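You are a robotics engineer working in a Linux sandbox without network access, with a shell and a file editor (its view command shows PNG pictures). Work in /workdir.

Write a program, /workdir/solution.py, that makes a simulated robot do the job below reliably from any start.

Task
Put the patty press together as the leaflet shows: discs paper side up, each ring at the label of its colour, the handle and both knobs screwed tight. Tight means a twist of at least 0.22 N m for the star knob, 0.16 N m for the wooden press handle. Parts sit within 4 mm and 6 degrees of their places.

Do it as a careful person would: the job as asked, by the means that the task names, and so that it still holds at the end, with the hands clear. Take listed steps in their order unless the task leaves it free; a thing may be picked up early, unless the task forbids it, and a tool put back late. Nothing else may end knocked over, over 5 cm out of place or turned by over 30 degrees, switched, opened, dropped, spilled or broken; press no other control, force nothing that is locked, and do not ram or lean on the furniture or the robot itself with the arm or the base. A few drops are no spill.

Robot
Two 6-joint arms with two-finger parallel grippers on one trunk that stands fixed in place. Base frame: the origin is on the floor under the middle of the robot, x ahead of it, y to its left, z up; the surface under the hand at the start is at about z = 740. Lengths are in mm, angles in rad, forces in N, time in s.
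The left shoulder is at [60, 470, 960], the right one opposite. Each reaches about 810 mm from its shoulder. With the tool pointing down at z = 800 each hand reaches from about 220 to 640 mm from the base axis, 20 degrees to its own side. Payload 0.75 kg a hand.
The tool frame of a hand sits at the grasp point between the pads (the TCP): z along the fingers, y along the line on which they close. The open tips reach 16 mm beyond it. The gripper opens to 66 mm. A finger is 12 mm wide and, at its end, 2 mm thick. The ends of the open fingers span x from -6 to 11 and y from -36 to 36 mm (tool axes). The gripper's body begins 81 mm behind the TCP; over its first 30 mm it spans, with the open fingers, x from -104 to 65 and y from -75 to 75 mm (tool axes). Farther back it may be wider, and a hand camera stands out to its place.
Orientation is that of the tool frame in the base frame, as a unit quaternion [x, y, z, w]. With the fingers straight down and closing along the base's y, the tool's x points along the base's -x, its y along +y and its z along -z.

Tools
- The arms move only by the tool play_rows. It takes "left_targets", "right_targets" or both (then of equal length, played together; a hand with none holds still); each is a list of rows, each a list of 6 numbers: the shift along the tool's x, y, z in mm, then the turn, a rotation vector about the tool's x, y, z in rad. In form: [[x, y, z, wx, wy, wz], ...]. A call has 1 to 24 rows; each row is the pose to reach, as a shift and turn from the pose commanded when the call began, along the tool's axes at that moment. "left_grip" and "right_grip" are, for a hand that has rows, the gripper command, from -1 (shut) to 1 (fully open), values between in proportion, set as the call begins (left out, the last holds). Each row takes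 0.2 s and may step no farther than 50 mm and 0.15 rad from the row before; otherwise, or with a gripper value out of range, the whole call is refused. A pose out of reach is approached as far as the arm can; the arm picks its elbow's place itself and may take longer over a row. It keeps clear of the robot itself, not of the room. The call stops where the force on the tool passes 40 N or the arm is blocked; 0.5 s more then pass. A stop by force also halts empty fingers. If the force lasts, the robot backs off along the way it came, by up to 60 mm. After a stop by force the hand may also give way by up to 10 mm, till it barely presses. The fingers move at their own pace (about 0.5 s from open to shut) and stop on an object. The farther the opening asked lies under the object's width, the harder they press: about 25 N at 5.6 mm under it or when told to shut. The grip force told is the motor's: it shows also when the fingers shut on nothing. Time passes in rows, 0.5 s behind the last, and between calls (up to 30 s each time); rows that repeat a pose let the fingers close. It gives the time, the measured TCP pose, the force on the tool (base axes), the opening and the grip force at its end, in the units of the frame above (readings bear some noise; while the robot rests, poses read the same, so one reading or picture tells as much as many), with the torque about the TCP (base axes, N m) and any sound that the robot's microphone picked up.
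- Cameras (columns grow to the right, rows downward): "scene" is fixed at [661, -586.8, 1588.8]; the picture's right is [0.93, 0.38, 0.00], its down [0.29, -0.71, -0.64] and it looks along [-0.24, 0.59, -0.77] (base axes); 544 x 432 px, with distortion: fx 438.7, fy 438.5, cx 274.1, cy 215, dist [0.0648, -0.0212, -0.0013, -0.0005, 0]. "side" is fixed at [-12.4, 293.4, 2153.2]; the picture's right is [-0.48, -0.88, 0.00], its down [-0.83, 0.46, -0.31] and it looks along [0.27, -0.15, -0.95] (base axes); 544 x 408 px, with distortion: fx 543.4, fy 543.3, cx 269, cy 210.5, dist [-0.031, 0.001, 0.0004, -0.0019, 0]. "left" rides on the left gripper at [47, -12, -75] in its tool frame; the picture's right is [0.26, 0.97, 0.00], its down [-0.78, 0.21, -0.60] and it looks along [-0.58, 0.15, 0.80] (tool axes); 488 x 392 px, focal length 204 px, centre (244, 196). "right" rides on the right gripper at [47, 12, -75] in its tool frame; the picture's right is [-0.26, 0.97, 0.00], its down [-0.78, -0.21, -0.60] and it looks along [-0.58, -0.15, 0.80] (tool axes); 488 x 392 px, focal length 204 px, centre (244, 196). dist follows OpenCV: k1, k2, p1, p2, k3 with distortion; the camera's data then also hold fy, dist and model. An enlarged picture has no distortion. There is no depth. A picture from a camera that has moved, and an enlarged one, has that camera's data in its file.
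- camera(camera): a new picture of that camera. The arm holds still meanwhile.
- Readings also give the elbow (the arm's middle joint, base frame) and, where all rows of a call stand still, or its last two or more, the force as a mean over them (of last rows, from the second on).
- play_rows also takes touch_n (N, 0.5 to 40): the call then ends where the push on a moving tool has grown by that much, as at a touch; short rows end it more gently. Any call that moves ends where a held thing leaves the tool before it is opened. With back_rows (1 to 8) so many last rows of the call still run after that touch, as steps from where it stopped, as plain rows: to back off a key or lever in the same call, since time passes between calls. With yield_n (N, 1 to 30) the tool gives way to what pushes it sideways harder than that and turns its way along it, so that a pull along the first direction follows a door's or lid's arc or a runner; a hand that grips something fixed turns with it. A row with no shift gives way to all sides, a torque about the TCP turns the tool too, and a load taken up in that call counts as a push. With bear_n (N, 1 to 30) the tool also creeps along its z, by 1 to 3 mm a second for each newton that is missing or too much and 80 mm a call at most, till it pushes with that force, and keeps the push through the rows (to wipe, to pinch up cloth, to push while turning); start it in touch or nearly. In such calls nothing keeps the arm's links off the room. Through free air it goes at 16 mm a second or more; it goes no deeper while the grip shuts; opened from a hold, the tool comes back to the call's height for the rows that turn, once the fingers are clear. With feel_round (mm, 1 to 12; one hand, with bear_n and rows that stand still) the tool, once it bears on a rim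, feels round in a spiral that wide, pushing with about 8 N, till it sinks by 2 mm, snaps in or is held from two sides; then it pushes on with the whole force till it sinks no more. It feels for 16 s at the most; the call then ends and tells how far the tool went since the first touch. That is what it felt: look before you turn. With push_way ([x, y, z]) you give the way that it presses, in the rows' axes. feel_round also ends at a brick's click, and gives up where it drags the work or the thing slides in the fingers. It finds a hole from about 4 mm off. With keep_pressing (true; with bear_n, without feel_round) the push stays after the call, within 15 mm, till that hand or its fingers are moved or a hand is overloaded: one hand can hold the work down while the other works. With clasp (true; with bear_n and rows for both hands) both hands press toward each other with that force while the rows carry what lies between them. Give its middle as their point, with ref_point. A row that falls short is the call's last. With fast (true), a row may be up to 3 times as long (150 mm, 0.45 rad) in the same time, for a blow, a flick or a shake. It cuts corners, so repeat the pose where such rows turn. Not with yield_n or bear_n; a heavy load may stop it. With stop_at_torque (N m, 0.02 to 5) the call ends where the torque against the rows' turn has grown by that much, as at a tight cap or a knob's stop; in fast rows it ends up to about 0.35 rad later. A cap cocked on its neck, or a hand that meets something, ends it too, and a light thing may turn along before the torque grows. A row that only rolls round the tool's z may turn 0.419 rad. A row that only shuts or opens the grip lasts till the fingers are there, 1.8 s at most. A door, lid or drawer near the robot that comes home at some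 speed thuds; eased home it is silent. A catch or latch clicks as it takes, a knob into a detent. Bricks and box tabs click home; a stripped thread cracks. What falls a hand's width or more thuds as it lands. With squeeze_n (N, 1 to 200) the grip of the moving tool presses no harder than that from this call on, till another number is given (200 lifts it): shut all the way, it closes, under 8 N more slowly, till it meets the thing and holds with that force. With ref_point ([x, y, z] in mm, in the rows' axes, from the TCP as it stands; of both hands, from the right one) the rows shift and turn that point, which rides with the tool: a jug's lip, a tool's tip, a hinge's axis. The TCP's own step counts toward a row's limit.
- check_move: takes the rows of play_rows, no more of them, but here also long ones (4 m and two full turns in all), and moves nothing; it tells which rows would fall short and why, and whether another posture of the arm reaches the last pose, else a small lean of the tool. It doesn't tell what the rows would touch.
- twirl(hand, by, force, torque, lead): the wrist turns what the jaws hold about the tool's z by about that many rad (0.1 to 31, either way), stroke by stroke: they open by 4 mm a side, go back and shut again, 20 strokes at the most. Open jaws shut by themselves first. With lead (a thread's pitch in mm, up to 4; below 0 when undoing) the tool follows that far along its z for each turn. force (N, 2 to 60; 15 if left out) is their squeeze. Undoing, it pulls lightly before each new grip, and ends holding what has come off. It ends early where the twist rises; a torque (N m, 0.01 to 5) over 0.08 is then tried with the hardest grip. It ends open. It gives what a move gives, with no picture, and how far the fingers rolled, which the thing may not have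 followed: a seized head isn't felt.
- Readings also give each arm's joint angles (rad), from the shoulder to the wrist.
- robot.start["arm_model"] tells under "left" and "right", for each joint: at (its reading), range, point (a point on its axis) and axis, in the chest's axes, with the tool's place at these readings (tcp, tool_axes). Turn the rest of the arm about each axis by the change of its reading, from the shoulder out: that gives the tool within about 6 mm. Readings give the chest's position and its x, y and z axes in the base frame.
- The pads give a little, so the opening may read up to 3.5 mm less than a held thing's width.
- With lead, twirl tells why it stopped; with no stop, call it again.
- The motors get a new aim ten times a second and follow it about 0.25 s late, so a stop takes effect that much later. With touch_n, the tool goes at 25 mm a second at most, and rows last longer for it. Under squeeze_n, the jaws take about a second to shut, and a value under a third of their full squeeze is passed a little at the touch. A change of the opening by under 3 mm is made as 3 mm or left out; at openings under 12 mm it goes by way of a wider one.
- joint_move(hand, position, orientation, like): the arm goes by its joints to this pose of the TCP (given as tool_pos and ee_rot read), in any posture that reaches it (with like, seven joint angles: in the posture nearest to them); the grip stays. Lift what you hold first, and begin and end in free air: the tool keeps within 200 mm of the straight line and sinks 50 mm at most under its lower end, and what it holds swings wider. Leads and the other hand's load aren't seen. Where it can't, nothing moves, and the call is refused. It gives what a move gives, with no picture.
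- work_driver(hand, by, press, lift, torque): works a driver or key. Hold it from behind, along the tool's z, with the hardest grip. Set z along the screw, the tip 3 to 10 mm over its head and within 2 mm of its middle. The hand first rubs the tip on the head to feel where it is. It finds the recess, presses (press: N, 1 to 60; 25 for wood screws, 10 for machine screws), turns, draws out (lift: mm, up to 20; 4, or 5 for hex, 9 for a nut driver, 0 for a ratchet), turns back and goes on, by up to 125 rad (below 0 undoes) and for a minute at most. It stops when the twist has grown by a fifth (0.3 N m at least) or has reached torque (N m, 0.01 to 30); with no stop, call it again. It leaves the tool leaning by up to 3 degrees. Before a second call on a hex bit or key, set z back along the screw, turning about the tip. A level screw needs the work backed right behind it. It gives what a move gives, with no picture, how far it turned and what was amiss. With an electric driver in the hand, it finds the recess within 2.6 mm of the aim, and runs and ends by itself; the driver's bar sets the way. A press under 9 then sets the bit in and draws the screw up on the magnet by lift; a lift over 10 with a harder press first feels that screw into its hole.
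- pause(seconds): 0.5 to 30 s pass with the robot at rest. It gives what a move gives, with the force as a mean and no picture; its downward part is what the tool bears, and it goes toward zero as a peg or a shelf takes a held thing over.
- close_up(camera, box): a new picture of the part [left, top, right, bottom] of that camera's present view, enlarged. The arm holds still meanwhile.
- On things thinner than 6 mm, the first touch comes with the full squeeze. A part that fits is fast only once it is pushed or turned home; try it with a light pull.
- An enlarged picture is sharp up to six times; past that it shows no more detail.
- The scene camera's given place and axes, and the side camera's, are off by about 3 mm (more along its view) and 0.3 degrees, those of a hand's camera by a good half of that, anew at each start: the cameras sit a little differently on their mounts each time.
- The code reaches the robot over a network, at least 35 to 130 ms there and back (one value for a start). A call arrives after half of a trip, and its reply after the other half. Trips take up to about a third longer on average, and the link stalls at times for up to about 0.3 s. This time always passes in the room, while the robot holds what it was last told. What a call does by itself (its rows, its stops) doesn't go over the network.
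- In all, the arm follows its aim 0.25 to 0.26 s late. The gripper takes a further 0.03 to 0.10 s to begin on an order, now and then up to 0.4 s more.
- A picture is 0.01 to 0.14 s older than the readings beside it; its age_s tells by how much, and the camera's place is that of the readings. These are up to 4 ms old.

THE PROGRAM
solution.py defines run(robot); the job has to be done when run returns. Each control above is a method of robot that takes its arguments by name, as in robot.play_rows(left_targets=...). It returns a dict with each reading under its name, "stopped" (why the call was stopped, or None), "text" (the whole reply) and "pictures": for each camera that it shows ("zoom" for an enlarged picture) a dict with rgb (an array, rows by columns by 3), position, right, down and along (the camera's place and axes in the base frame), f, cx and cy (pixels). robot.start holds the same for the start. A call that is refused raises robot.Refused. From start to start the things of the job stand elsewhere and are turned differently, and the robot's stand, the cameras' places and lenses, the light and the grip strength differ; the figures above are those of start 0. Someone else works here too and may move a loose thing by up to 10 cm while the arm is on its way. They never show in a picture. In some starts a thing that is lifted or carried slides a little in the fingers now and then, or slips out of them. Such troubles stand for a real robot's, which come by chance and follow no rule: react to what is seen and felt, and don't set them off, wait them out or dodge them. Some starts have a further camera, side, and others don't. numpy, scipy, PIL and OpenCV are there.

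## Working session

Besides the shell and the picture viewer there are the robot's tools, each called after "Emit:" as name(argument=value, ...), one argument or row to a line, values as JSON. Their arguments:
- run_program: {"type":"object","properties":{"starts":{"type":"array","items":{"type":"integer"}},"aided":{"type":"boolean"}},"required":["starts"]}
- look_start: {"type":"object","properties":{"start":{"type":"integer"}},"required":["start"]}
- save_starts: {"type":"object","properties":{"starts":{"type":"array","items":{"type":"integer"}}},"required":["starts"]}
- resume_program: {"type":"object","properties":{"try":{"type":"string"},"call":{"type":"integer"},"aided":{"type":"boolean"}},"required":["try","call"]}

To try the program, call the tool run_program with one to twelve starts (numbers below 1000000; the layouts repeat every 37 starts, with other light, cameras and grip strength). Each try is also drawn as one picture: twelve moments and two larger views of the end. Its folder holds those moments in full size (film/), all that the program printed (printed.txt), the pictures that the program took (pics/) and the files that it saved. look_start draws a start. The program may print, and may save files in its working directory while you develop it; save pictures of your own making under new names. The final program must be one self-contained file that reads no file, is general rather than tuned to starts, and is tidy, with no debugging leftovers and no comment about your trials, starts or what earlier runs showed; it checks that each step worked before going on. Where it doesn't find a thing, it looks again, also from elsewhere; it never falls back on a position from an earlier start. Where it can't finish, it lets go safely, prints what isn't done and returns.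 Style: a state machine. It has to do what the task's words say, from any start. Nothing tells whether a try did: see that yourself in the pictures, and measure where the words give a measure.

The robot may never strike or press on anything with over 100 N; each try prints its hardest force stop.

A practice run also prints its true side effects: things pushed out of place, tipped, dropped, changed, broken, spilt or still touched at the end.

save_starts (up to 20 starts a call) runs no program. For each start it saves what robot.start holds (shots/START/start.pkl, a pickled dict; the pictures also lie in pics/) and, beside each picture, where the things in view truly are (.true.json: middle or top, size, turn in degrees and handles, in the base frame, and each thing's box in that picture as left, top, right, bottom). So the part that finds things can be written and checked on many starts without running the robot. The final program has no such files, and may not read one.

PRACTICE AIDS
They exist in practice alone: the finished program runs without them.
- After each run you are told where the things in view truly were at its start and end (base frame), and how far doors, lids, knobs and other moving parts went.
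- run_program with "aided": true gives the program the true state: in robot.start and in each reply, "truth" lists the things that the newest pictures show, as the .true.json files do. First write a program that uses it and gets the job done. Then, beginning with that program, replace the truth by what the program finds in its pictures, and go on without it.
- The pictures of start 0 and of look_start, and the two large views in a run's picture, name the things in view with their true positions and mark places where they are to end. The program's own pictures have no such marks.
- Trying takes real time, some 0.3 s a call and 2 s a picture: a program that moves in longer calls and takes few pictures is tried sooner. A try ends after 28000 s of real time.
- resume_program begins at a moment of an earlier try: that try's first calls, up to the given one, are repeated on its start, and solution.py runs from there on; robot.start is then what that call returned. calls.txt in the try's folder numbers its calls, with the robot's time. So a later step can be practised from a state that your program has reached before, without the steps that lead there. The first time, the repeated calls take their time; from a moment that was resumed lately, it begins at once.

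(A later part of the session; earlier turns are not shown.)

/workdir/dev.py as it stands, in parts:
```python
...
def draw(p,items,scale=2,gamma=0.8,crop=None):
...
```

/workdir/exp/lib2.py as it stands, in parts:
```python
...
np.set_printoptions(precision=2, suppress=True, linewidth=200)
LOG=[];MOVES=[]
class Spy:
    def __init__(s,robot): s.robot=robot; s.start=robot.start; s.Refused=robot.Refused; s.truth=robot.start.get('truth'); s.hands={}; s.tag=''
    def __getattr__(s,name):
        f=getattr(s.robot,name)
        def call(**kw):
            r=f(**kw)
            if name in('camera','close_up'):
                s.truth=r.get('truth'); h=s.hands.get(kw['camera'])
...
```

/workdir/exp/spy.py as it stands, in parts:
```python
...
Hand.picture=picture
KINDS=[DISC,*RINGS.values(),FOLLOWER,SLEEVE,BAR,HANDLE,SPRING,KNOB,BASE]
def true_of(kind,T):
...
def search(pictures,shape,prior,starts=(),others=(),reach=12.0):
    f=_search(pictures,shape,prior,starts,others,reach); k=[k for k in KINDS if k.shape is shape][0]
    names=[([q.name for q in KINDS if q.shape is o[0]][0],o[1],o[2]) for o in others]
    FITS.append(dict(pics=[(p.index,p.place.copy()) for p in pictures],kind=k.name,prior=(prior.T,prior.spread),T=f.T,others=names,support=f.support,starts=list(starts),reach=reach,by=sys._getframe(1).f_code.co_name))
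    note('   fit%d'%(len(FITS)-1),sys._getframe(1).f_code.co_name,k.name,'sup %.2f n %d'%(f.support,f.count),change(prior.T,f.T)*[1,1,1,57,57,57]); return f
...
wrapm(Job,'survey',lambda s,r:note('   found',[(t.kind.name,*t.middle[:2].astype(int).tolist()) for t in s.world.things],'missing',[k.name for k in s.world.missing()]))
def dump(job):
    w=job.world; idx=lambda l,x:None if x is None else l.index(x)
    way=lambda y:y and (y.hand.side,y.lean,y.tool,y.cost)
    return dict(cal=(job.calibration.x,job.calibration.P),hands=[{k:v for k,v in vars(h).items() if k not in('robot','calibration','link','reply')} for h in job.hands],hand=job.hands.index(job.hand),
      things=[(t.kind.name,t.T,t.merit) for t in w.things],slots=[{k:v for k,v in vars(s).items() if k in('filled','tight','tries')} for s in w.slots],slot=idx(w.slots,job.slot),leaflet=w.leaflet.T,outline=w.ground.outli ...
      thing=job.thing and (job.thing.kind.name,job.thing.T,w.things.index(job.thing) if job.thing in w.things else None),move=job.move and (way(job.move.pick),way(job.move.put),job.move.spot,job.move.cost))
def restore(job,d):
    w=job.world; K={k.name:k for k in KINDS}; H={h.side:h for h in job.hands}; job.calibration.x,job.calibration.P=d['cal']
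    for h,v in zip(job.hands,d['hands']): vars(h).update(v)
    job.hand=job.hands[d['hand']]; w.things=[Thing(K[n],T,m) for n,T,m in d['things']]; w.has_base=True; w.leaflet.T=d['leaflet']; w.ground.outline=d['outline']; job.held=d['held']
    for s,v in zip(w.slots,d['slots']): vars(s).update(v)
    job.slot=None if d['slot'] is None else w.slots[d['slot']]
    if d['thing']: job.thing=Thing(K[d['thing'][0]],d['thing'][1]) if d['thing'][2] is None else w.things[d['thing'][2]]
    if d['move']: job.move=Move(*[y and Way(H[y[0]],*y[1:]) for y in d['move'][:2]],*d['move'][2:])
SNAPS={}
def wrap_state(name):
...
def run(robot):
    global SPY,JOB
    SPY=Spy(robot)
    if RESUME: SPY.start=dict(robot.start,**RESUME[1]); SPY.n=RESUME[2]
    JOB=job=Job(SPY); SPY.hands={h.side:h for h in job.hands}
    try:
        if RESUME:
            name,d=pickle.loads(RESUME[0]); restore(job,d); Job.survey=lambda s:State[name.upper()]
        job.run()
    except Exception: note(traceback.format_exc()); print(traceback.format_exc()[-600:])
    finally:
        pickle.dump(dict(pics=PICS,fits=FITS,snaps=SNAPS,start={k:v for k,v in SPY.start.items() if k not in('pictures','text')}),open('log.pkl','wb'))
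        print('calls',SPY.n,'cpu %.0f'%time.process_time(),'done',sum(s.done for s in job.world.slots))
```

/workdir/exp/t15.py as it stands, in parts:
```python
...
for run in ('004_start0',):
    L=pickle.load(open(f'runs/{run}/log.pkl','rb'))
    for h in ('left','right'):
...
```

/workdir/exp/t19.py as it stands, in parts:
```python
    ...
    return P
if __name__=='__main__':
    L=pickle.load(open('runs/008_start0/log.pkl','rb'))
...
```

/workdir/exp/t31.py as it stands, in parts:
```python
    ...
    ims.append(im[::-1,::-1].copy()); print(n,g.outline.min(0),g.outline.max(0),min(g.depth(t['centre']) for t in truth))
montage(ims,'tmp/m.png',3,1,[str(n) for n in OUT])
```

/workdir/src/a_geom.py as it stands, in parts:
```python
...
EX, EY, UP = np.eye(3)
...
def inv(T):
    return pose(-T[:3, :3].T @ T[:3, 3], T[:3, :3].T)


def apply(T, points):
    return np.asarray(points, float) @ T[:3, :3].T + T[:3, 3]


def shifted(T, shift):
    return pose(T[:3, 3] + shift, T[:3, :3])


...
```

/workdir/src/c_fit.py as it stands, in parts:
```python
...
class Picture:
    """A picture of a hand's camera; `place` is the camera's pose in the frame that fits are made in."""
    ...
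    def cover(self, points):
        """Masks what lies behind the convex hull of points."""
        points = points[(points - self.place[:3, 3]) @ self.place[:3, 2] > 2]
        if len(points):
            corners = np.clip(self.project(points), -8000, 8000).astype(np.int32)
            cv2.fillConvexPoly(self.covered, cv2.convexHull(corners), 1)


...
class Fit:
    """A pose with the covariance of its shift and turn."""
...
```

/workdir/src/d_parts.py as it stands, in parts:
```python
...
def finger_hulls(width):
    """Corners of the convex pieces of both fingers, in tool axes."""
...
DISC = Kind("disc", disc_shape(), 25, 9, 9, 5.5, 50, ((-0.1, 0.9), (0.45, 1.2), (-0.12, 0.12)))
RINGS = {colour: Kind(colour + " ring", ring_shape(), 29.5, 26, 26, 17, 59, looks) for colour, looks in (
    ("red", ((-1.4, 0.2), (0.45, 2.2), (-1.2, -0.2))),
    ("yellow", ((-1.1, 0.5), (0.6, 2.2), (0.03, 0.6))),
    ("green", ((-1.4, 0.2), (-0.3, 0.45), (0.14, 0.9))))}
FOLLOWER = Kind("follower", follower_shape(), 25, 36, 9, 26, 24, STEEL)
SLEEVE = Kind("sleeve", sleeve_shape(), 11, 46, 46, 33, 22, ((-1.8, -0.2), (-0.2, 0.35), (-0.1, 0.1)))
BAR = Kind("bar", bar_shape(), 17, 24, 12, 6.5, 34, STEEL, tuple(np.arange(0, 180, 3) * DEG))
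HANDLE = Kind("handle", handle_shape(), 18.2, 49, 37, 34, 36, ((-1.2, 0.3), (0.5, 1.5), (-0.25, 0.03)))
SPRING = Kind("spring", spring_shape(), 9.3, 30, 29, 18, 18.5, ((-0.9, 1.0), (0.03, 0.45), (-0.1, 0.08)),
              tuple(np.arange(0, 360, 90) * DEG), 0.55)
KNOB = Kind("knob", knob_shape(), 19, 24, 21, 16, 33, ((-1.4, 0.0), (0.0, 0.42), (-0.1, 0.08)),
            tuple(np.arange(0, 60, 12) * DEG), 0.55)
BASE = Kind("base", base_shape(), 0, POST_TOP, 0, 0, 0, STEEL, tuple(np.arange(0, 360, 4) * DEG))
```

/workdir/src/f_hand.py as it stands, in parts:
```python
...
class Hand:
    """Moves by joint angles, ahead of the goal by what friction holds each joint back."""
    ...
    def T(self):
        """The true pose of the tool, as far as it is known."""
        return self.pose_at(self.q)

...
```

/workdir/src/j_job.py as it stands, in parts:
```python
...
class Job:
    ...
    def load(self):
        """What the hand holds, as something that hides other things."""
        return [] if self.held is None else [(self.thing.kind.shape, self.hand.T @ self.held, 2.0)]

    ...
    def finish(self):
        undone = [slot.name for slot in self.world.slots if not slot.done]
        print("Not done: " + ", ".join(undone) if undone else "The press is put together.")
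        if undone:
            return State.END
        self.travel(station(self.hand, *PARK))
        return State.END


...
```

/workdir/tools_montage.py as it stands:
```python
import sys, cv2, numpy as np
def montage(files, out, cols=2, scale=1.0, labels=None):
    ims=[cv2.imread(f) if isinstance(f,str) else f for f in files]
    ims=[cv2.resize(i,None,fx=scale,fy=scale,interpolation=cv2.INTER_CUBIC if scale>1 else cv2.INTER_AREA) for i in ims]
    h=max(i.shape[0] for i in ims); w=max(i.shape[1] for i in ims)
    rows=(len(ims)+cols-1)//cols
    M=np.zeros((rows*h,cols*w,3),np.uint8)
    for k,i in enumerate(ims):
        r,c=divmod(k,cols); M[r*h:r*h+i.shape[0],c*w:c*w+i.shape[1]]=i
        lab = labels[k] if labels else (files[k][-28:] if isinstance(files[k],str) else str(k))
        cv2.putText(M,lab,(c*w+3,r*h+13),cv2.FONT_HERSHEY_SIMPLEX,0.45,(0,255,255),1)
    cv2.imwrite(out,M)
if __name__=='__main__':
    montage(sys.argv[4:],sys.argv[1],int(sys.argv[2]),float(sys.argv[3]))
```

Emit:
run_program(
  starts=[0,1,7],
  aided=true,
)

```text
start 0: the program ran to its end; ended at 143 s after 117 calls; force stops 0; side effects: press disc2 is still touched; picture: runs/015_start0/film.png
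truly, at the start (base frame, mm): patty press base middle [478.0, -7.0, 797.0], turned -85.0 degrees; lifter disc middle [325.0, 203.0, 744.0], turned -91.0 degrees; red mould ring middle [529.0, 443.0, 753.0], turned 151.0 degrees; press follower middle [515.0, 260.0, 758.0], turned 180.0 degrees; lifter disc middle [315.0, 286.0, 744.0], turned 29.0 degrees; yellow mould ring middle [403.0, 228.0, 753.0], turned 83.0 degrees; press follower middle [648.0, 298.0, 758.0], turned -125.0 degrees; lifter disc middle [338.0, 406.0, 744.0], turned 63.0 degrees; green mould ring middle [529.0, 334.0, 753.0], turned -94.0 degrees; press follower middle [628.0, 393.0, 758.0], turned 13.0 degrees; press bar middle [329.0, 2.0, 752.0], turned -89.0 degrees; stop sleeve middle [382.0, -221.0, 763.0], turned -53.0 degrees; press spring middle [507.0, -224.0, 755.0], turned 157.0 degrees; stop sleeve middle [383.0, -112.0, 763.0], turned 24.0 degrees; press spring middle [274.0, -159.0, 755.0], turned 51.0 degrees; star knob middle [317.0, -226.0, 752.0], turned -45.0 degrees
truly, at the end (base frame, mm): patty press base middle [478.0, -7.0, 797.0], turned -85.0 degrees; lifter disc middle [325.0, 203.0, 744.0], turned -91.0 degrees; red mould ring middle [529.0, 443.0, 753.0], turned 151.0 degrees; press follower middle [515.0, 260.0, 758.0], turned 180.0 degrees; lifter disc middle [315.0, 286.0, 744.0], turned 29.0 degrees; yellow mould ring middle [403.0, 228.0, 753.0], turned 83.0 degrees; press follower middle [648.0, 298.0, 758.0], turned -125.0 degrees; lifter disc middle [478.0, 73.0, 772.0], turned -71.0 degrees; green mould ring middle [529.0, 334.0, 753.0], turned -94.0 degrees; press follower middle [628.0, 393.0, 758.0], turned 13.0 degrees; press bar middle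 [329.0, 2.0, 752.0], turned -89.0 degrees; stop sleeve middle [382.0, -221.0, 763.0], turned -53.0 degrees; press spring middle [507.0, -224.0, 755.0], turned 157.0 degrees; stop sleeve middle [383.0, -112.0, 763.0], turned 24.0 degrees; press spring middle [274.0, -159.0, 755.0], turned 51.0 degrees; star knob middle [317.0, -226.0, 752.0], turned -45.0 degrees
insert (disc at the red label): the disc doesn't go in
Not done: disc at the red label, disc at the yellow label, disc at the green label, red ring, yellow ring, green ring, follower at the red label, follower at the yellow label, follower at the green label, sleeve on the red side's post, sleeve on the green side's post, bar, handle, spring on the red side's post, spring on the green side's post, knob on the red side's post, knob on the green side's post
calls 117 cpu 25 done 0

start 1: the program ran to its end; ended at 307 s after 243 calls; force stops 0; side effects: press disc1 is still touched; picture: runs/015_start1/film.png
truly, at the start (base frame, mm): patty press base middle [433.0, -48.0, 797.0], turned -89.0 degrees; lifter disc middle [304.0, 190.0, 744.0], turned -111.0 degrees; red mould ring middle [603.0, 313.0, 753.0], turned -167.0 degrees; press follower middle [635.0, 199.0, 758.0], turned 55.0 degrees; lifter disc middle [295.0, 278.0, 744.0], turned -64.0 degrees; yellow mould ring middle [428.0, 179.0, 753.0], turned -92.0 degrees; press follower middle [471.0, 264.0, 758.0], turned -177.0 degrees; lifter disc middle [314.0, 358.0, 744.0], turned -96.0 degrees; green mould ring middle [390.0, 297.0, 753.0], turned -85.0 degrees; press follower middle [504.0, 187.0, 758.0], turned 179.0 degrees; press bar middle [290.0, -50.0, 752.0], turned -90.0 degrees; stop sleeve middle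 [399.0, -288.0, 763.0], turned -157.0 degrees; press spring middle [661.0, -403.0, 755.0], turned -9.0 degrees; stop sleeve middle [457.0, -285.0, 763.0], turned -16.0 degrees; press spring middle [344.0, -95.0, 755.0], turned -146.0 degrees; star knob middle [321.0, -296.0, 752.0], turned -75.0 degrees
truly, at the end (base frame, mm): patty press base middle [432.0, -47.0, 797.0], turned -89.0 degrees; lifter disc middle [438.0, 32.0, 758.0], turned 154.0 degrees; red mould ring middle [603.0, 313.0, 753.0], turned -167.0 degrees; lifter disc middle [439.0, -120.0, 770.0], turned 146.0 degrees; yellow mould ring middle [428.0, 179.0, 753.0], turned -92.0 degrees; press follower middle [471.0, 264.0, 758.0], turned -177.0 degrees; lifter disc middle [440.0, -47.0, 758.0], turned 127.0 degrees; green mould ring middle [390.0, 297.0, 753.0], turned -85.0 degrees; press follower middle [504.0, 187.0, 758.0], turned 179.0 degrees; press bar middle [290.0, -50.0, 752.0], turned -90.0 degrees; stop sleeve middle [399.0, -288.0, 763.0], turned -157.0 degrees; press spring middle [661.0, -403.0, 755.0], turned -9.0 degrees; stop sleeve middle [457.0, -285.0, 763.0], turned -16.0 degrees; press spring middle [344.0, -95.0, 755.0], turned -146.0 degrees; star knob middle [321.0, -296.0, 752.0], turned -75.0 degrees; star knob middle [278.0, -380.0, 752.0], turned -92.0 degrees
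insert (disc at the green label): the disc doesn't go in
Not done: disc at the green label, red ring, yellow ring, green ring, follower at the red label, follower at the yellow label, follower at the green label, sleeve on the red side's post, sleeve on the green side's post, bar, handle, spring on the red side's post, spring on the green side's post, knob on the red side's post, knob on the green side's post
calls 243 cpu 33 done 2

start 7: the program ran to its end; ended at 729 s after 548 calls; force stops 0; side effects: press handle is still touched; picture: runs/015_start7/film.png
truly, at the start (base frame, mm): patty press base middle [445.0, -11.0, 797.0], turned -90.0 degrees; lifter disc middle [373.0, 199.0, 744.0], turned 79.0 degrees; red mould ring middle [531.0, 353.0, 753.0], turned -113.0 degrees; press follower middle [538.0, 237.0, 758.0], turned -81.0 degrees; lifter disc middle [322.0, 296.0, 744.0], turned -169.0 degrees; yellow mould ring middle [451.0, 221.0, 753.0], turned -100.0 degrees; press follower middle [679.0, 302.0, 758.0], turned 154.0 degrees; lifter disc middle [365.0, 381.0, 744.0], turned 117.0 degrees; green mould ring middle [445.0, 322.0, 753.0], turned -87.0 degrees; press follower middle [708.0, 397.0, 758.0], turned 140.0 degrees; press bar middle [300.0, 32.0, 752.0], turned -94.0 degrees; stop sleeve middle [559.0, 57.0, 763.0], turned -105.0 degrees; press spring middle [421.0, -332.0, 755.0], turned -106.0 degrees; stop sleeve middle [291.0, -319.0, 763.0], turned -177.0 degrees; press spring middle [542.0, -393.0, 755.0], turned 163.0 degrees; star knob middle [365.0, -265.0, 752.0], turned -77.0 degrees
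truly, at the end (base frame, mm): patty press base middle [445.0, -11.0, 797.0], turned -90.0 degrees; lifter disc middle [452.0, 67.0, 758.0], turned 109.0 degrees; red mould ring middle [452.0, 68.0, 767.0], turned -23.0 degrees; press follower middle [452.0, 68.0, 781.0], turned -125.0 degrees; lifter disc middle [453.0, -11.0, 758.0], turned 116.0 degrees; yellow mould ring middle [453.0, -10.0, 767.0], turned -117.0 degrees; press follower middle [455.0, -92.0, 781.0], turned 170.0 degrees; lifter disc middle [454.0, -90.0, 758.0], turned -167.0 degrees; green mould ring middle [454.0, -91.0, 767.0], turned 33.0 degrees; press follower middle [452.0, -9.0, 781.0], turned 109.0 degrees; press bar middle [453.0, -12.0, 812.0], turned -90.0 degrees; stop sleeve middle [453.0, 126.0, 777.0], turned -119.0 degrees; press spring middle [421.0, -332.0, 755.0], turned -106.0 degrees; stop sleeve middle [454.0, -148.0, 777.0], turned -132.0 degrees; press spring middle [542.0, -393.0, 755.0], turned 163.0 degrees; star knob middle [365.0, -265.0, 752.0], turned -77.0 degrees
grasp (handle): the handle has shifted in the fingers
Not done: handle, spring on the red side's post, spring on the green side's post, knob on the red side's post, knob on the green side's post
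calls 548 cpu 65 done 12
```

```bash
cd /workdir && cut -c1-210 runs/015_start0/notes.txt | grep -v "confirmed\|<listcomp>" | head -90
```

```text
[0] survey  t=0 cpu=0
   fit0 track_base base sup 0.98 n 440 [0.  0.  3.6 1.5 0.4 0. ]
   fit5 track_base base sup 0.99 n 340 [0.5 2.9 1.1 0.8 0.5 0.5]
   fit9 track_base base sup 0.98 n 58 [ 1.3 -0.1 -0.2 -0.1 -0.1 -0. ]
   fit13 track_base base sup 0.00 n 0 [0. 0. 0. 0. 0. 0.]
   fit14 track_base base sup 0.98 n 448 [-5.1  5.2 -4.9  2.  -1.  -2.3]
   fit19 track_base base sup 0.99 n 336 [ 0.3 -2.1 -0.2 -0.4  0.4 -0.2]
   fit21 track_base base sup 1.00 n 15 [ 0.8 -0.4  0.4 -0.  -0.1  0. ]
   fit25 track_base base sup 1.00 n 11 [ 1.3 -1.1  1.5 -0.2 -0.1  0. ]
   found [('sleeve', 380, -221), ('sleeve', 379, -113), ('spring', 502, -227), ('bar', 327, 0), ('handle', 435, -264), ('follower', 648, 293), ('spring', 274, -160), ('knob', 315, -226), ('knob', 332, -379), ('
[40] choose  t=58 cpu=21
   plan left -30 0.4 1.2 [338.8 402.8 746.4] None
[40] approach disc at the  t=58 cpu=21
   fit26 track_base base sup 0.00 n 0 [0. 0. 0. 0. 0. 0.]
[44] grasp disc at the  t=66 cpu=24
      down miss [-2.4  0.9 -0.6  0.6  0.4 -0.1]
   fit27 locate disc sup 1.00 n 144 [-0.1  0.4  2.7  0.1  0.2  0. ]
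      at [340.  404.1 740.2] [-424.6 -109.2  -13.8] err [ 2.  -1.9  0.7] tilt 0
      trim 0.2 call 49
   fit28 see_held disc sup 1.00 n 126 [-0.7 -0.1 -0.2  0.  -0.1  0. ]
      held [ 0.1 -0.  18.7] w 48.6 err [ 2.  -2.1 -0.5] tilt 0
[53] carry disc at the  t=79 cpu=24
   fit29 see_held disc sup 1.00 n 127 [-0.   0.   0.1 -0.1  0.2 -0.1]
      held [ 0.1 -0.  18.8] w 48.6 err [-0.6 -2.7 -0.8] tilt 0
   fit30 track_base base sup 1.00 n 223 [ 0.4  0.6 -2.1 -0.  -0.2 -0.2]
      base err [-1.3 -2.8  0. ] tilt 0 | held err [-1.3 -2.8  1.3] tilt 0
[57] insert disc at the  t=88 cpu=24
      down miss [-2.7 -3.4 -0.6 -0.2  0.  -0.2]
   fit31 see_held disc sup 0.98 n 124 [-0.   0.   0.  -0.1 -0.2 -0.1]
      held [ 0.1  0.  18.8] w 48.6 err [-1.1 -2.   0.7] tilt 0
   fit32 track_base base sup 1.00 n 242 [ 0.2  0.2 -0.8  0.3  0.1  0. ]
      base err [-1.1 -3.1  0. ] tilt 0 | held err [-1.1 -3.5  1.1] tilt 0
      down miss [-0.2  4.3 -1.8  0.1  0.3  0.2]
   fit33 see_held disc sup 0.98 n 124 [ 0. -0. -0.  0. -0.  0.]
      held [ 0.1  0.  18.8] w 48.6 err [-0.4 -3.   0.9] tilt 0
   fit34 track_base base sup 1.00 n 241 [-0.   0.1 -0.5  0.1  0.  -0.1]
      base err [-1.  -3.2  0. ] tilt 0 | held err [-0.5 -3.1  1.2] tilt 0
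      down miss [-0.9 -1.3  4.1  0.1  0.   0.2]
   fit35 see_held disc sup 0.99 n 126 [-0. -0.  0.  0.  0.  0.]
      held [ 0.1  0.  18.8] w 48.6 err [-0.8 -3.5  1. ] tilt 0
   fit36 track_base base sup 1.00 n 230 [ 0.  -0.2  0.   0.  -0.   0. ]
      base err [-1.  -3.2  0. ] tilt 0 | held err [-0.8 -3.4  1. ] tilt 0
      trim 0.3 call 70
      lower above 3.7 [-77.7   0.7   3.7] lag [-3.4  3.2 -2.9] F [-1.5  0.5  4.1]
      down miss [-1.8  2.9 -4.1 -0.1  0.2  0.3]
   fit37 see_held disc sup 0.99 n 125 [ 0.   0.  -0.  -0.1 -0.1 -0.1]
      held [ 0.1  0.  18.7] w 48.6 err [-0.8 -2.7  1.2] tilt 0
   fit38 track_base base sup 1.00 n 247 [-0.1  0.3 -0.6  0.1  0.  -0. ]
      base err [-1.  -3.2  0. ] tilt 0 | held err [-0.7 -3.   1.6] tilt 0
      down miss [0.  0.2 3.6 0.3 0.2 0.3]
   fit39 see_held disc sup 1.00 n 126 [-0.  -0.   0.  -0.   0.1 -0. ]
      held [ 0.1  0.  18.8] w 48.6 err [-0.7 -3.1  1.5] tilt 0
   fit40 track_base base sup 1.00 n 229 [ 0.1 -0.  -0.2  0.  -0.  -0. ]
      base err [-1.  -3.2  0. ] tilt 0 | held err [-0.8 -3.1  1.6] tilt 0
      trim 0.3 call 78
      lower above 5.2 [-76.4   0.6   5.2] lag [-3.1  3.4 -4.2] F [-2.9  4.   5.5]
      down miss [-0.8  0.8 -2.5 -0.4 -0.1  0.2]
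   fit41 see_held disc sup 0.99 n 126 [-0. -0.  0.  0. -0.  0.]
      held [ 0.1  0.  18.8] w 48.6 err [-0.8 -2.6  0.6] tilt 1
   fit42 track_base base sup 1.00 n 241 [-0.1  0.1 -0.3  0.1  0.  -0. ]
      base err [-1.  -3.2  0. ] tilt 0 | held err [-0.8 -2.7  0.8] tilt 1
      trim 0.2 call 87
      lower above 6.0 [-72.2   2.4   6. ] lag [-3.2  3.  -4.4] F [-10.4  12.3   6.3]
      down miss [-2.5  4.3 -4.   0.   0.1  0.3]
   fit43 see_held disc sup 0.98 n 123 [ 0.   0.  -0.  -0.1 -0.1 -0. ]
      held [ 0.1  0.  18.7] w 48.6 err [-1.1 -3.2  1.2] tilt 0
   fit44 track_base base sup 1.00 n 243 [-0.1 -0.  -0.5  0.   0.  -0. ]
      base err [-0.9 -3.3  0. ] tilt 0 | held err [-0.9 -3.2  1.7] tilt 0
      down miss [ 0.3 -0.8  3.  -0.3 -0.1 -0.1]
   fit45 see_held disc sup 0.98 n 124 [-0.  -0.   0.   0.1  0.1  0. ]
      held [ 0.1  0.  18.8] w 48.6 err [-0.9 -3.1  1.1] tilt 1
   fit46 track_base base sup 1.00 n 229 [ 0.1 -0.  -0.   0.  -0.   0. ]
      base err [-0.9 -3.3  0. ] tilt 0 | held err [-1.  -3.   1.1] tilt 1
      trim 0.2 call 100
      lower above 4.5 [-77.3   0.9   4.5] lag [-2.6  2.4 -1.8] F [-0.6 -0.9  2.8]
      down miss [-0.8  0.7 -2.  -0.2 -0.  -0. ]
   fit47 see_held disc sup 0.99 n 125 [ 0.  -0.   0.   0.   0.1  0. ]
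      held [ 0.1  0.  18.8] w 48.6 err [-0.8 -2.5  1.1] tilt 1
   fit48 track_base base sup 1.00 n 239 [-0.2  0.6 -0.4  0.2  0.  -0.1]
      base err [-1.  -3.2  0. ] tilt 0 | held err [-0.7 -3.   1.2] tilt 1
      trim 0.3 call 107
      lower above 5.9 [-75.1   3.4   5.9] lag [-2.6  2.1 -2.7] F [-7.1  8.   5.5]
      down miss [-0.5  0.9 -4.  -0.1 -0.   0.1]
   fit49 see_held disc sup 1.00 n 126 [-0.  -0.  -0.  -0.  -0.2 -0. ]
      held [ 0.1  0.  18.7] w 48.6 err [-1.2 -2.8  1.2] tilt 1
   fit50 track_base base sup 1.00 n 245 [ 0.1 -0.3 -0.1 -0.1 -0.   0.1]
      base err [-1.  -3.4  0. ] tilt 0 | held err [-1.1 -2.6  1.3] tilt 1
      trim 0.1 call 115
      lower above 4.0 [-77.3   0.9   4. ] lag [-3.3  0.2 -4.3] F [-12.7  15.    8.3]
   TROUBLE the disc doesn't go in
```

View /workdir/runs/015_start7/film.png

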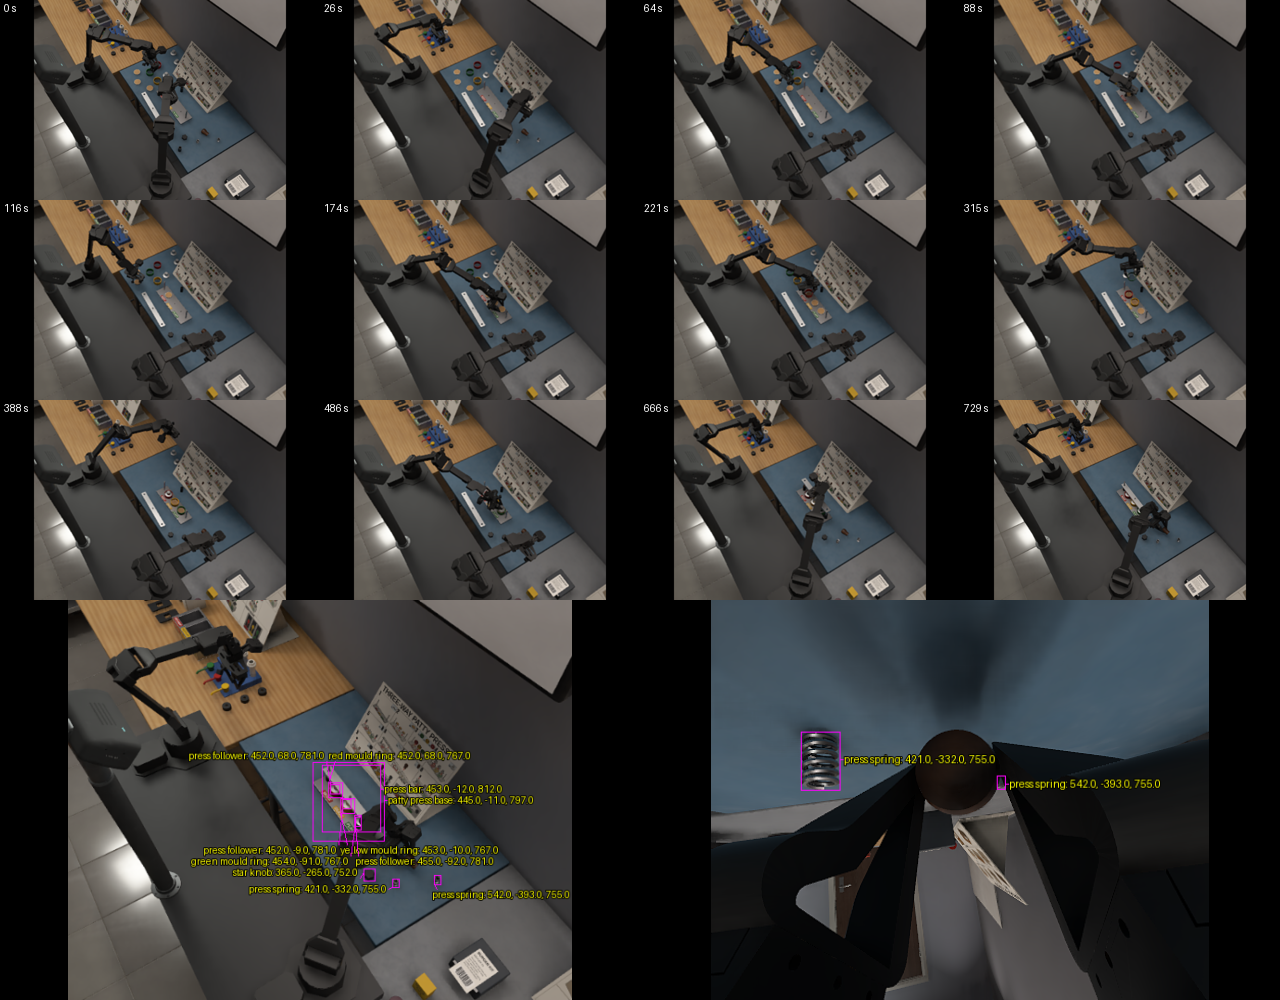

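```bash
cd /workdir && cat > exp/lg.py <<'E'
from dev import *
KINDS={k.name:k for k in [DISC,*RINGS.values(),FOLLOWER,SLEEVE,BAR,HANDLE,SPRING,KNOB,BASE]}
class Log:
    def __init__(s,run):
        s.d=pickle.load(open(f'runs/{run}/log.pkl','rb')); s.pics=s.d['pics']; s.fits=s.d['fits']; s.run=run
    def pic(s,i,place=None):
        e=s.pics[i]; d=dict(e['data']); d['rgb']=cv2.imdecode(d['rgb'],1); p=Picture(d,e['mount'])
        for h in finger_hulls(e['width']): p.cover(h)
        p.place=e['T']@e['mount'] if place is None else place; return p
    def fit(s,k):
        f=s.fits[k]; return [s.pic(*x) for x in f['pics']],KINDS[f['kind']],Fit(*f['prior']),[(KINDS[n].shape,T,m) for n,T,m in f['others']],f
    def drawfit(s,k,scale=1,which=None):
        ps,kind,prior,others,f=s.fit(k); return [draw(p,[(kind.shape,f['T'],others)],scale) for p in ps]
    def job(s,n):
        ns={}; src=open('exp/spy.py').read(); g=globals(); exec(src[src.index('def dump'):src.index('SNAPS={}')].replace('for k in KINDS','for k in KINDS.values()'),g)
        class R: start=s.d['start']
        job=Job(R); name,d=pickle.loads(s.d['snaps'][n]); restore(job,d); return job
if __name__=='__main__':
    ims=[];names=[]
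    for a in sys.argv[1:]:
        if '_' in a: L=Log(a); continue
        if a[0]=='p': ims.append(draw(L.pic(int(a[1:])),[],1)); names.append(a+' '+L.pics[int(a[1:])]['tag'])
        else:
            for im in L.drawfit(int(a)): ims.append(im); names.append('%s %s %s %.2f'%(L.run[4:],a,L.fits[int(a)]['by'],L.fits[int(a)]['support']))
    montage(ims,'tmp/m.png',3 if len(ims)<10 else 4,1 if len(ims)<10 else .75,names)
E
cat > exp/t32.py <<'E'
from lg import *
for run in ('015_start0','015_start1'):
    L=Log(run); e=L.pics[-1]; T=e['T']; print(T[:3,3],T[:3,2],T[:3,0])
    for x in (-137,137): print(apply(inv(shifted(T,-5*UP))@e['base'],(x,0,100)))
E
./py exp/t32.py; grep -A12 "insert disc at the" runs/015_start1/notes.txt | grep -c .; grep "lower\|plan" runs/015_start1/notes.txt; ls runs/015_start0/film
```

```text
[470.73  62.3  784.82] [ 0.43  0.26 -0.87] [0.75 0.42 0.5 ]
[ 66.62 -55.82 -46.18]
[ -31.84  192.41 -107.5 ]
[ 432.76 -116.06  778.41] [ 0.28 -0.48 -0.83] [-0.41  0.72 -0.55]
[ 108.44  102.42 -168.  ]
[-91.79 -30.1  -36.01]
41
   fit9 confirmed follower sup 0.63 n 140 [-2.7 -2.9  2.3 -0.1 -0.1 -0. ]
   fit19 confirmed follower sup 0.98 n 215 [-0.4  0.6 -0.2 -0.3 -0.  -0. ]
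   fit21 confirmed follower sup 0.95 n 210 [-0.5  0.7 -0.2 -0.2  0.  -0. ]
   found [('sleeve', 393, -286), ('sleeve', 451, -283), ('spring', 336, -94), ('bar', 523, -160), ('bar', 282, -47), ('follower', 627, 202), ('knob', 315, -294), ('handle', 456, -372), ('knob', 272, -379), ('spring', 653, -401), ('follower', 464, 267), ('yellow ring', 420, 182), ('follower', 497, 190), ('green ring', 382, 300), ('red ring', 597, 317), ('disc', 288, 282), ('disc', 307, 362), ('disc', 298, 195)] missing []
   plan left -15 0.1 1.6 [298.5 195.2 745.1] None
      lower above 2.5 [-77.5   1.    2.5] lag [-1.6  3.9 -2.6] F [0.1 0.8 3.2]
      lower above 3.7 [-77.1   1.1   3.7] lag [-1.1 -0.7 -3.1] F [-5.7  5.5 10.4]
      lower above 4.0 [-77.3   0.2   4. ] lag [ 0.8  0.5 -1.6] F [-1.   1.5  6.9]
      lower above 1.2 [-78.8  -0.3   1.2] lag [-0.7  2.1 -6.4] F [-8.2 12.   9.7]
   plan left 23 1.0 0.3 [307.2 362.3 745. ] None
      lower above 0.4 [0.2 0.2 0.4] lag [ 1.7  0.5 -6.8] F [-17.6  23.4  12.5]
   plan left 36 1.5 1.7 [286.9 280.5 743.6] None
      lower above 2.9 [79.   0.6  2.9] lag [-0.9  2.9 -6.4] F [-14.2  20.9  10. ]
      lower above 5.6 [82.4  3.2  5.6] lag [-2.8  3.7 -5.4] F [-4.   4.9  5. ]
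      lower above 7.6 [85.   3.   7.6] lag [-1.6  4.8 -5.2] F [ 1.2 -0.8  3.8]
      lower above 3.8 [77.6  0.8  3.8] lag [-4.6  1.3 -3.6] F [ 2.5 -2.7  3.6]
      lower above 5.3 [79.5  3.8  5.3] lag [-6.3  2.6 -8.2] F [-9.8 14.4  7.7]
      lower above 5.2 [79.5 -0.5  5.2] lag [-2.9  1.4  1.5] F [ 4.8 -7.   0.3]
00_0s.png
01_16s.png
02_27s.png
03_41s.png
04_54s.png
05_66s.png
06_78s.png
07_91s.png
08_103s.png
09_116s.png
10_130s.png
11_143s.png
```

View /workdir/runs/015_start0/film.png

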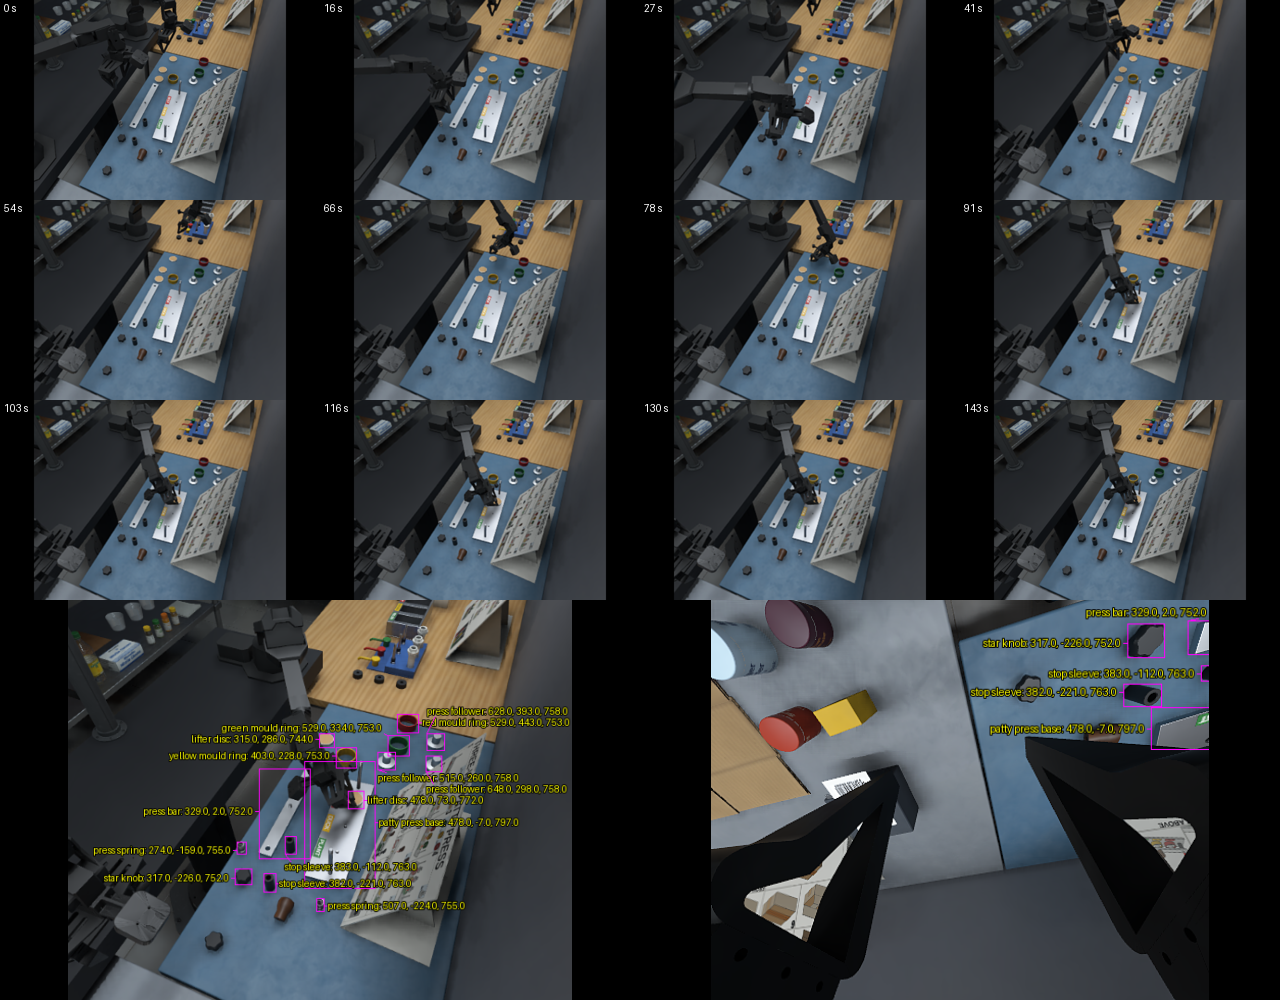

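```bash
cd /workdir && ./py - <<'E'
s=open('exp/spy.py').read()
s=s.replace('''KINDS=[DISC''','''MOVES=[]
_send=Hand.send
def send(s,commands,width=None,**o):
    m=dict(n=SPY.n,side=s.side,c0=s.command,q0=s.q,commands=np.array(commands),goal=s.goal,tag=SPY.tag,by=sys._getframe(1).f_code.co_name,by2=sys._getframe(2).f_code.co_name,load=JOB.held is not None and JOB.thing.kind.name); MOVES.append(m)
    try: _send(s,commands,width,**o)
    finally: m.update(q=s.q,F=s.force,M=s.torque,width=s.width,clock=SPY.clock)
Hand.send=send
KINDS=[DISC''',1).replace('snaps=SNAPS,','snaps=SNAPS,moves=MOVES,')
open('exp/spy.py','w').write(s)
E
grep "^\[" runs/015_start1/notes.txt; grep "^\[" runs/015_start0/notes.txt; sed -n 50,62p runs/015_start0/calls.txt | cut -c1-200; grep -v "confirmed\|found" runs/015_start7/notes.txt | grep "plan\|lower\|TROU\|miss" | cut -c1-120
```

```text
[0] survey  t=0 cpu=0
[41] choose  t=58 cpu=21
[41] approach disc at the  t=58 cpu=21
[46] grasp disc at the  t=68 cpu=23
[57] carry disc at the  t=84 cpu=24
[61] insert disc at the  t=91 cpu=24
[112] verify disc at the  t=145 cpu=25
[114] choose disc at the  t=145 cpu=25
[114] approach disc at the  t=145 cpu=25
[119] grasp disc at the  t=160 cpu=28
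[131] carry disc at the  t=176 cpu=28
[135] insert disc at the  t=186 cpu=28
[148] verify disc at the  t=203 cpu=28
[150] choose disc at the  t=203 cpu=28
[150] approach disc at the  t=203 cpu=29
[154] grasp disc at the  t=213 cpu=31
[163] carry disc at the  t=227 cpu=31
[167] insert disc at the  t=236 cpu=31
[243] recover disc at the  t=307 cpu=33
[243] finish disc at the  t=307 cpu=33
[0] survey  t=0 cpu=0
[40] choose  t=58 cpu=21
[40] approach disc at the  t=58 cpu=21
[44] grasp disc at the  t=66 cpu=24
[53] carry disc at the  t=79 cpu=24
[57] insert disc at the  t=88 cpu=24
[117] recover disc at the  t=143 cpu=25
[117] finish disc at the  t=143 cpu=25
50 75.8 s play_rows
51 77.6 s play_rows
52 79.0 s play_rows
53 79.2 s close_up
54 84.8 s play_rows
55 88.4 s play_rows
56 88.5 s close_up
57 88.7 s camera
58 91.2 s play_rows
59 91.4 s close_up
60 91.5 s camera
61 92.8 s play_rows
62 93.0 s close_up
   plan left 16 0.5 0.8 [374.6 196.4 745.4] None
      down miss [-2.1 -1.7  1.7  0.1 -0.3 -0.2]
      down miss [-2.2 -3.1 -0.5 -0.   0.1 -0.1]
      down miss [ 1.8  3.3 -1.5  0.   0.2  0.1]
      down miss [-1.2 -2.2  1.8 -0.2 -0.1 -0.1]
      lower above 1.5 [-77.2   0.    1.5] lag [-0.7  0.5 -4.5] F [-5.   3.4 11.4]
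   plan left 16 0.6 0.6 [324.8 294.1 745.2] None
      down miss [-0.5 -0.2 -2.1  0.5  0.1 -0.1]
      down miss [ 1.7 -1.1 -0.6 -0.4  0.1 -0.1]
      lower above 0.1 [0.1 0.9 0.1] lag [ 0.3 -0.6 -5.6] F [-16.9  19.5  14.4]
   plan left 36 1.5 0.9 [367.9 379.8 745.5] None
      down miss [-3.9  2.7 -1.8  0.9  0.4  0.3]
      down miss [-0.5 -3.3 -1.9  0.6  0.7  0.3]
      down miss [-7.2 -2.6 -3.8 -0.   0.4 -0.2]
      down miss [ 6.3  3.8 -0.8 -0.4  0.3  0.6]
      down miss [-4.7 -2.7 -0.5  0.1  0.3 -0.2]
      lower above 0.6 [79.1  0.4  0.6] lag [ -2.8   1.  -10.7] F [-15.7  19.3  16.3]
   plan left 0 0.0 1.0 [536.6 349.4 749.9] None
      down miss [ 0.7  4.7  1.1  0.6 -0.3 -0.1]
      down miss [-0.8 -2.4 -0.5  0.4 -0.1  0.3]
      down miss [-1.5 -0.8  1.9  0.1 -0.1  0.2]
      lower above -0.0 [-78.7  -0.5  -0. ] lag [ 0.  -0.4 -4.8] F [-4.7  3.3 12.4]
   plan left 23 0.7 1.2 [455.2 219.4 750.4] None
      down miss [ 0.3  3.8  0.8  0.3 -0.2  0. ]
      down miss [ 0.9 -3.2 -1.4  0.3 -0.2 -0.1]
      down miss [-3.  -3.6  1.9 -0.5 -0.2 -0.1]
      down miss [ 1.1  4.8 -1.7 -0.2  0.3  0.2]
      down miss [-0.6 -4.1  4.4 -0.7 -0.2  0. ]
      lower above 6.7 [1.2 1.8 6.7] lag [-1.9 -0.4 -1.3] F [0.6 0.5 7.2]
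      down miss [ 2.4  2.1 -2.5  0.   0.3  0.2]
      lower above -0.1 [ 0.5  0.1 -0.1] lag [ 0.3  0.5 -1.4] F [-8.9  9.2  7.5]
   plan left -30 0.5 2.9 [450.  317.7 752.5] None
      down miss [ 1.   3.  -1.7  0.5 -0.2  0.3]
      down miss [-4.8 -4.5 -1.8 -0.4  0.  -0. ]
      down miss [ 4.8  4.5 -2.1 -0.1  0.1  0.3]
      down miss [-4.1 -4.5  3.1 -0.4  0.  -0. ]
      lower above 0.7 [79.8  1.   0.7] lag [-3.5 -0.4 -2.3] F [-17.   22.    6.3]
   plan left -15 0.5 0.9 [541.9 233.9 758.5] None
[260] approach follower at  t=336 cpu=42
[265] grasp follower at  t=350 cpu=44
      down miss [ 1.   2.3 -0.2  0.4 -0.2  0. ]
   fit104 locate follower sup 0.95 n 188 [-0.4 -0.3  0.6  0.   0.1  0. ]
   fit105 see_held follower sup 0.94 n 133 [ 0.3 -0.1  0.1 -0.   0.  -0. ]
[272] carry follower at  t=360 cpu=45
   fit106 see_held follower sup 0.91 n 129 [-0.  -0.   0.1  0.   0.   0. ]
[275] insert follower at  t=363 cpu=45
      down miss [-1.7 -2.2 -2.  -0.2  0.1  0.2]
   fit108 see_held follower sup 0.93 n 132 [ 0. -0. -0.  0. -0.  0.]
      lower above 0.6 [-79.5  -1.3   9.6] lag [-0.3 -2.1 -3.9] F [-6.3  7.1 10.1]
[289] verify follower at  t=380 cpu=45
   fit111 locate follower sup 0.96 n 146 [-0.9  1.5  1.5  0.  -0.1 -0.1]
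[291] choose follower at  t=380 cpu=45
   plan left -30 1.2 1.0 [711.2 391.8 758.2] None
[291] approach follower at  t=380 cpu=45
[295] grasp follower at  t=390 cpu=47
      down miss [-0.3  0.2  2.1  0.4 -0.6 -0. ]
   fit113 locate follower sup 0.99 n 143 [ 0.2 -0.4  0.1 -0.1  0.1 -0. ]
   fit114 see_held follower sup 0.97 n 94 [-0.  -0.   0.4 -0.1  0.7 -0.1]
[302] carry follower at  t=399 cpu=47
   fit115 see_held follower sup 0.98 n 95 [-0.   0.   0.  -0.1  0.1 -0.1]
[306] insert follower at  t=406 cpu=48
      down miss [-0.8 -1.9  1.6 -0.4 -0.   0.1]
   fit117 see_held follower sup 0.98 n 95 [ 0.  -0.1 -0.1  0.1 -0.   0. ]
      lower above 0.9 [-2.4 -0.9  9.9] lag [-0.9 -2.7 -1.1] F [-6.6  9.8  7.8]
[320] verify follower at  t=424 cpu=48
   fit120 locate follower sup 0.98 n 109 [-1.   2.4  2.1 -0.  -0.1 -0.1]
[322] choose follower at  t=424 cpu=48
   plan left -40 1.3 1.8 [683.  296.8 759. ] None
[322] approach follower at  t=424 cpu=48
[328] grasp follower at  t=443 cpu=50
      down miss [-3.5  0.7 -2.   0.5  0.1  0.2]
   fit122 locate follower sup 0.93 n 186 [ 0.5  0.1  0.  -0.1  0.1 -0. ]
   fit123 see_held follower sup 0.94 n 116 [ 0.1 -0.1  0.2  0.2  0.3  0.1]
[336] carry follower at  t=454 cpu=51
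   fit124 see_held follower sup 0.92 n 113 [-0.1 -0.1 -0.   0.1  0.   0.1]
[342] insert follower at  t=476 cpu=51
      down miss [-1.5 -1.9 -0.5 -0.5  0.1  0.2]
   fit126 see_held follower sup 0.93 n 114 [ 0.  0. -0. -0.  0. -0.]
      lower above 5.2 [79.   1.4 14.2] lag [-2.3 -0.9  0.4] F [-6.  10.9  3.4]
      down miss [ 2.   2.1 -4.9 -0.3 -0.   0.2]
   fit128 see_held follower sup 0.93 n 115 [-0.  -0.   0.   0.1 -0.1  0. ]
      lower above 1.7 [80.   1.3 10.7] lag [-1.3  1.4 -3.4] F [-10.2  14.1   7.9]
[369] verify follower at  t=507 cpu=52
   fit131 locate follower sup 0.90 n 146 [ 0.6 -2.   1.   0.   0.1  0. ]
[371] choose follower at  t=507 cpu=52
   plan left 30 0.8 1.2 [561.5  50.7 760.4] None
      down miss [ 3.2  3.3  0.1 -0.1 -0.2  0.3]
      down miss [-2.8 -4.4 -2.3 -0.3 -0.5  0.1]
      down miss [ 1.9  6.7  0.4 -0.1  0.1  0.5]
      down miss [-2.2 -0.2 -0.6  0.1 -0.3 -0.1]
      lower above 86.6 [-135.8    1.3   86.6] lag [ 0.2 -0.7 -3.4] F [-0.2  0.9 11.1]
      down miss [ 4.1  0.5  0.6 -0.1 -0.   0.2]
      down miss [-0.5 -0.6 -1.6  0.2  0.1  0.1]
      lower above -0.4 [-134.8    0.1   -0.4] lag [ 1.9  0.5 -6.5] F [-6.8  7.1 16. ]
   plan right 0 0.0 0.8 [ 292.  -318.5  762.2] None
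      down miss [-0.2  1.7 -1.1 -0.4 -0.1 -0.1]
      down miss [-1.9  2.   3.3 -0.   0.1  0.2]
      lower above 0.5 [135.8  -0.2   0.5] lag [-1.   1.  -5.8] F [ 0.3  0.7 14.5]
   plan right 23 0.4 0.6 [300.3  31.  752.3] None
      down miss [-2.1  3.   4.7  0.3  0.1 -0.2]
      down miss [ 3.7 -4.1  0.1  0.4 -0.4  0.2]
      down miss [ 0.   1.9  3.2  0.9 -0.7  0.4]
      lower above 49.5 [-0.8  0.7 95.5] lag [-0.6  3.5  6.1] F [0.5 0.3 1.1]
      down miss [ 2.4 -2.3 -3.7  0.5 -0.7  0.1]
      lower above 55.3 [ -0.3   0.9 101.3] lag [0.4 0.6 3.9] F [1.8 1.5 2.3]
      down miss [-4.   2.6 -4.4  0.6 -0.3  0. ]
      down miss [ 3.5 -3.4  0.6  0.6 -0.7 -0.2]
      down miss [-3.4  2.6  1.4  0.7 -0.5  0.4]
      lower above 1.0 [-1.6 -0.2 47. ] lag [-2.4  1.7 -3.2] F [-2.4 -4.3  8.2]
   plan right -40 2.2 1.9 [ 499.6 -307.8  754.3] None
      down miss [ 0.7 -0.4  0.4 -0.7  0.2  0.5]
   TROUBLE the handle has shifted in the fingers
```

```bash
cd /workdir && sed -i 's/print("Not done: " + ", ".join(undone)/print("Not done: " + ", ".join(undone[:1])/' src/j_job.py && ./mk spy
```

```text
(no output)
```

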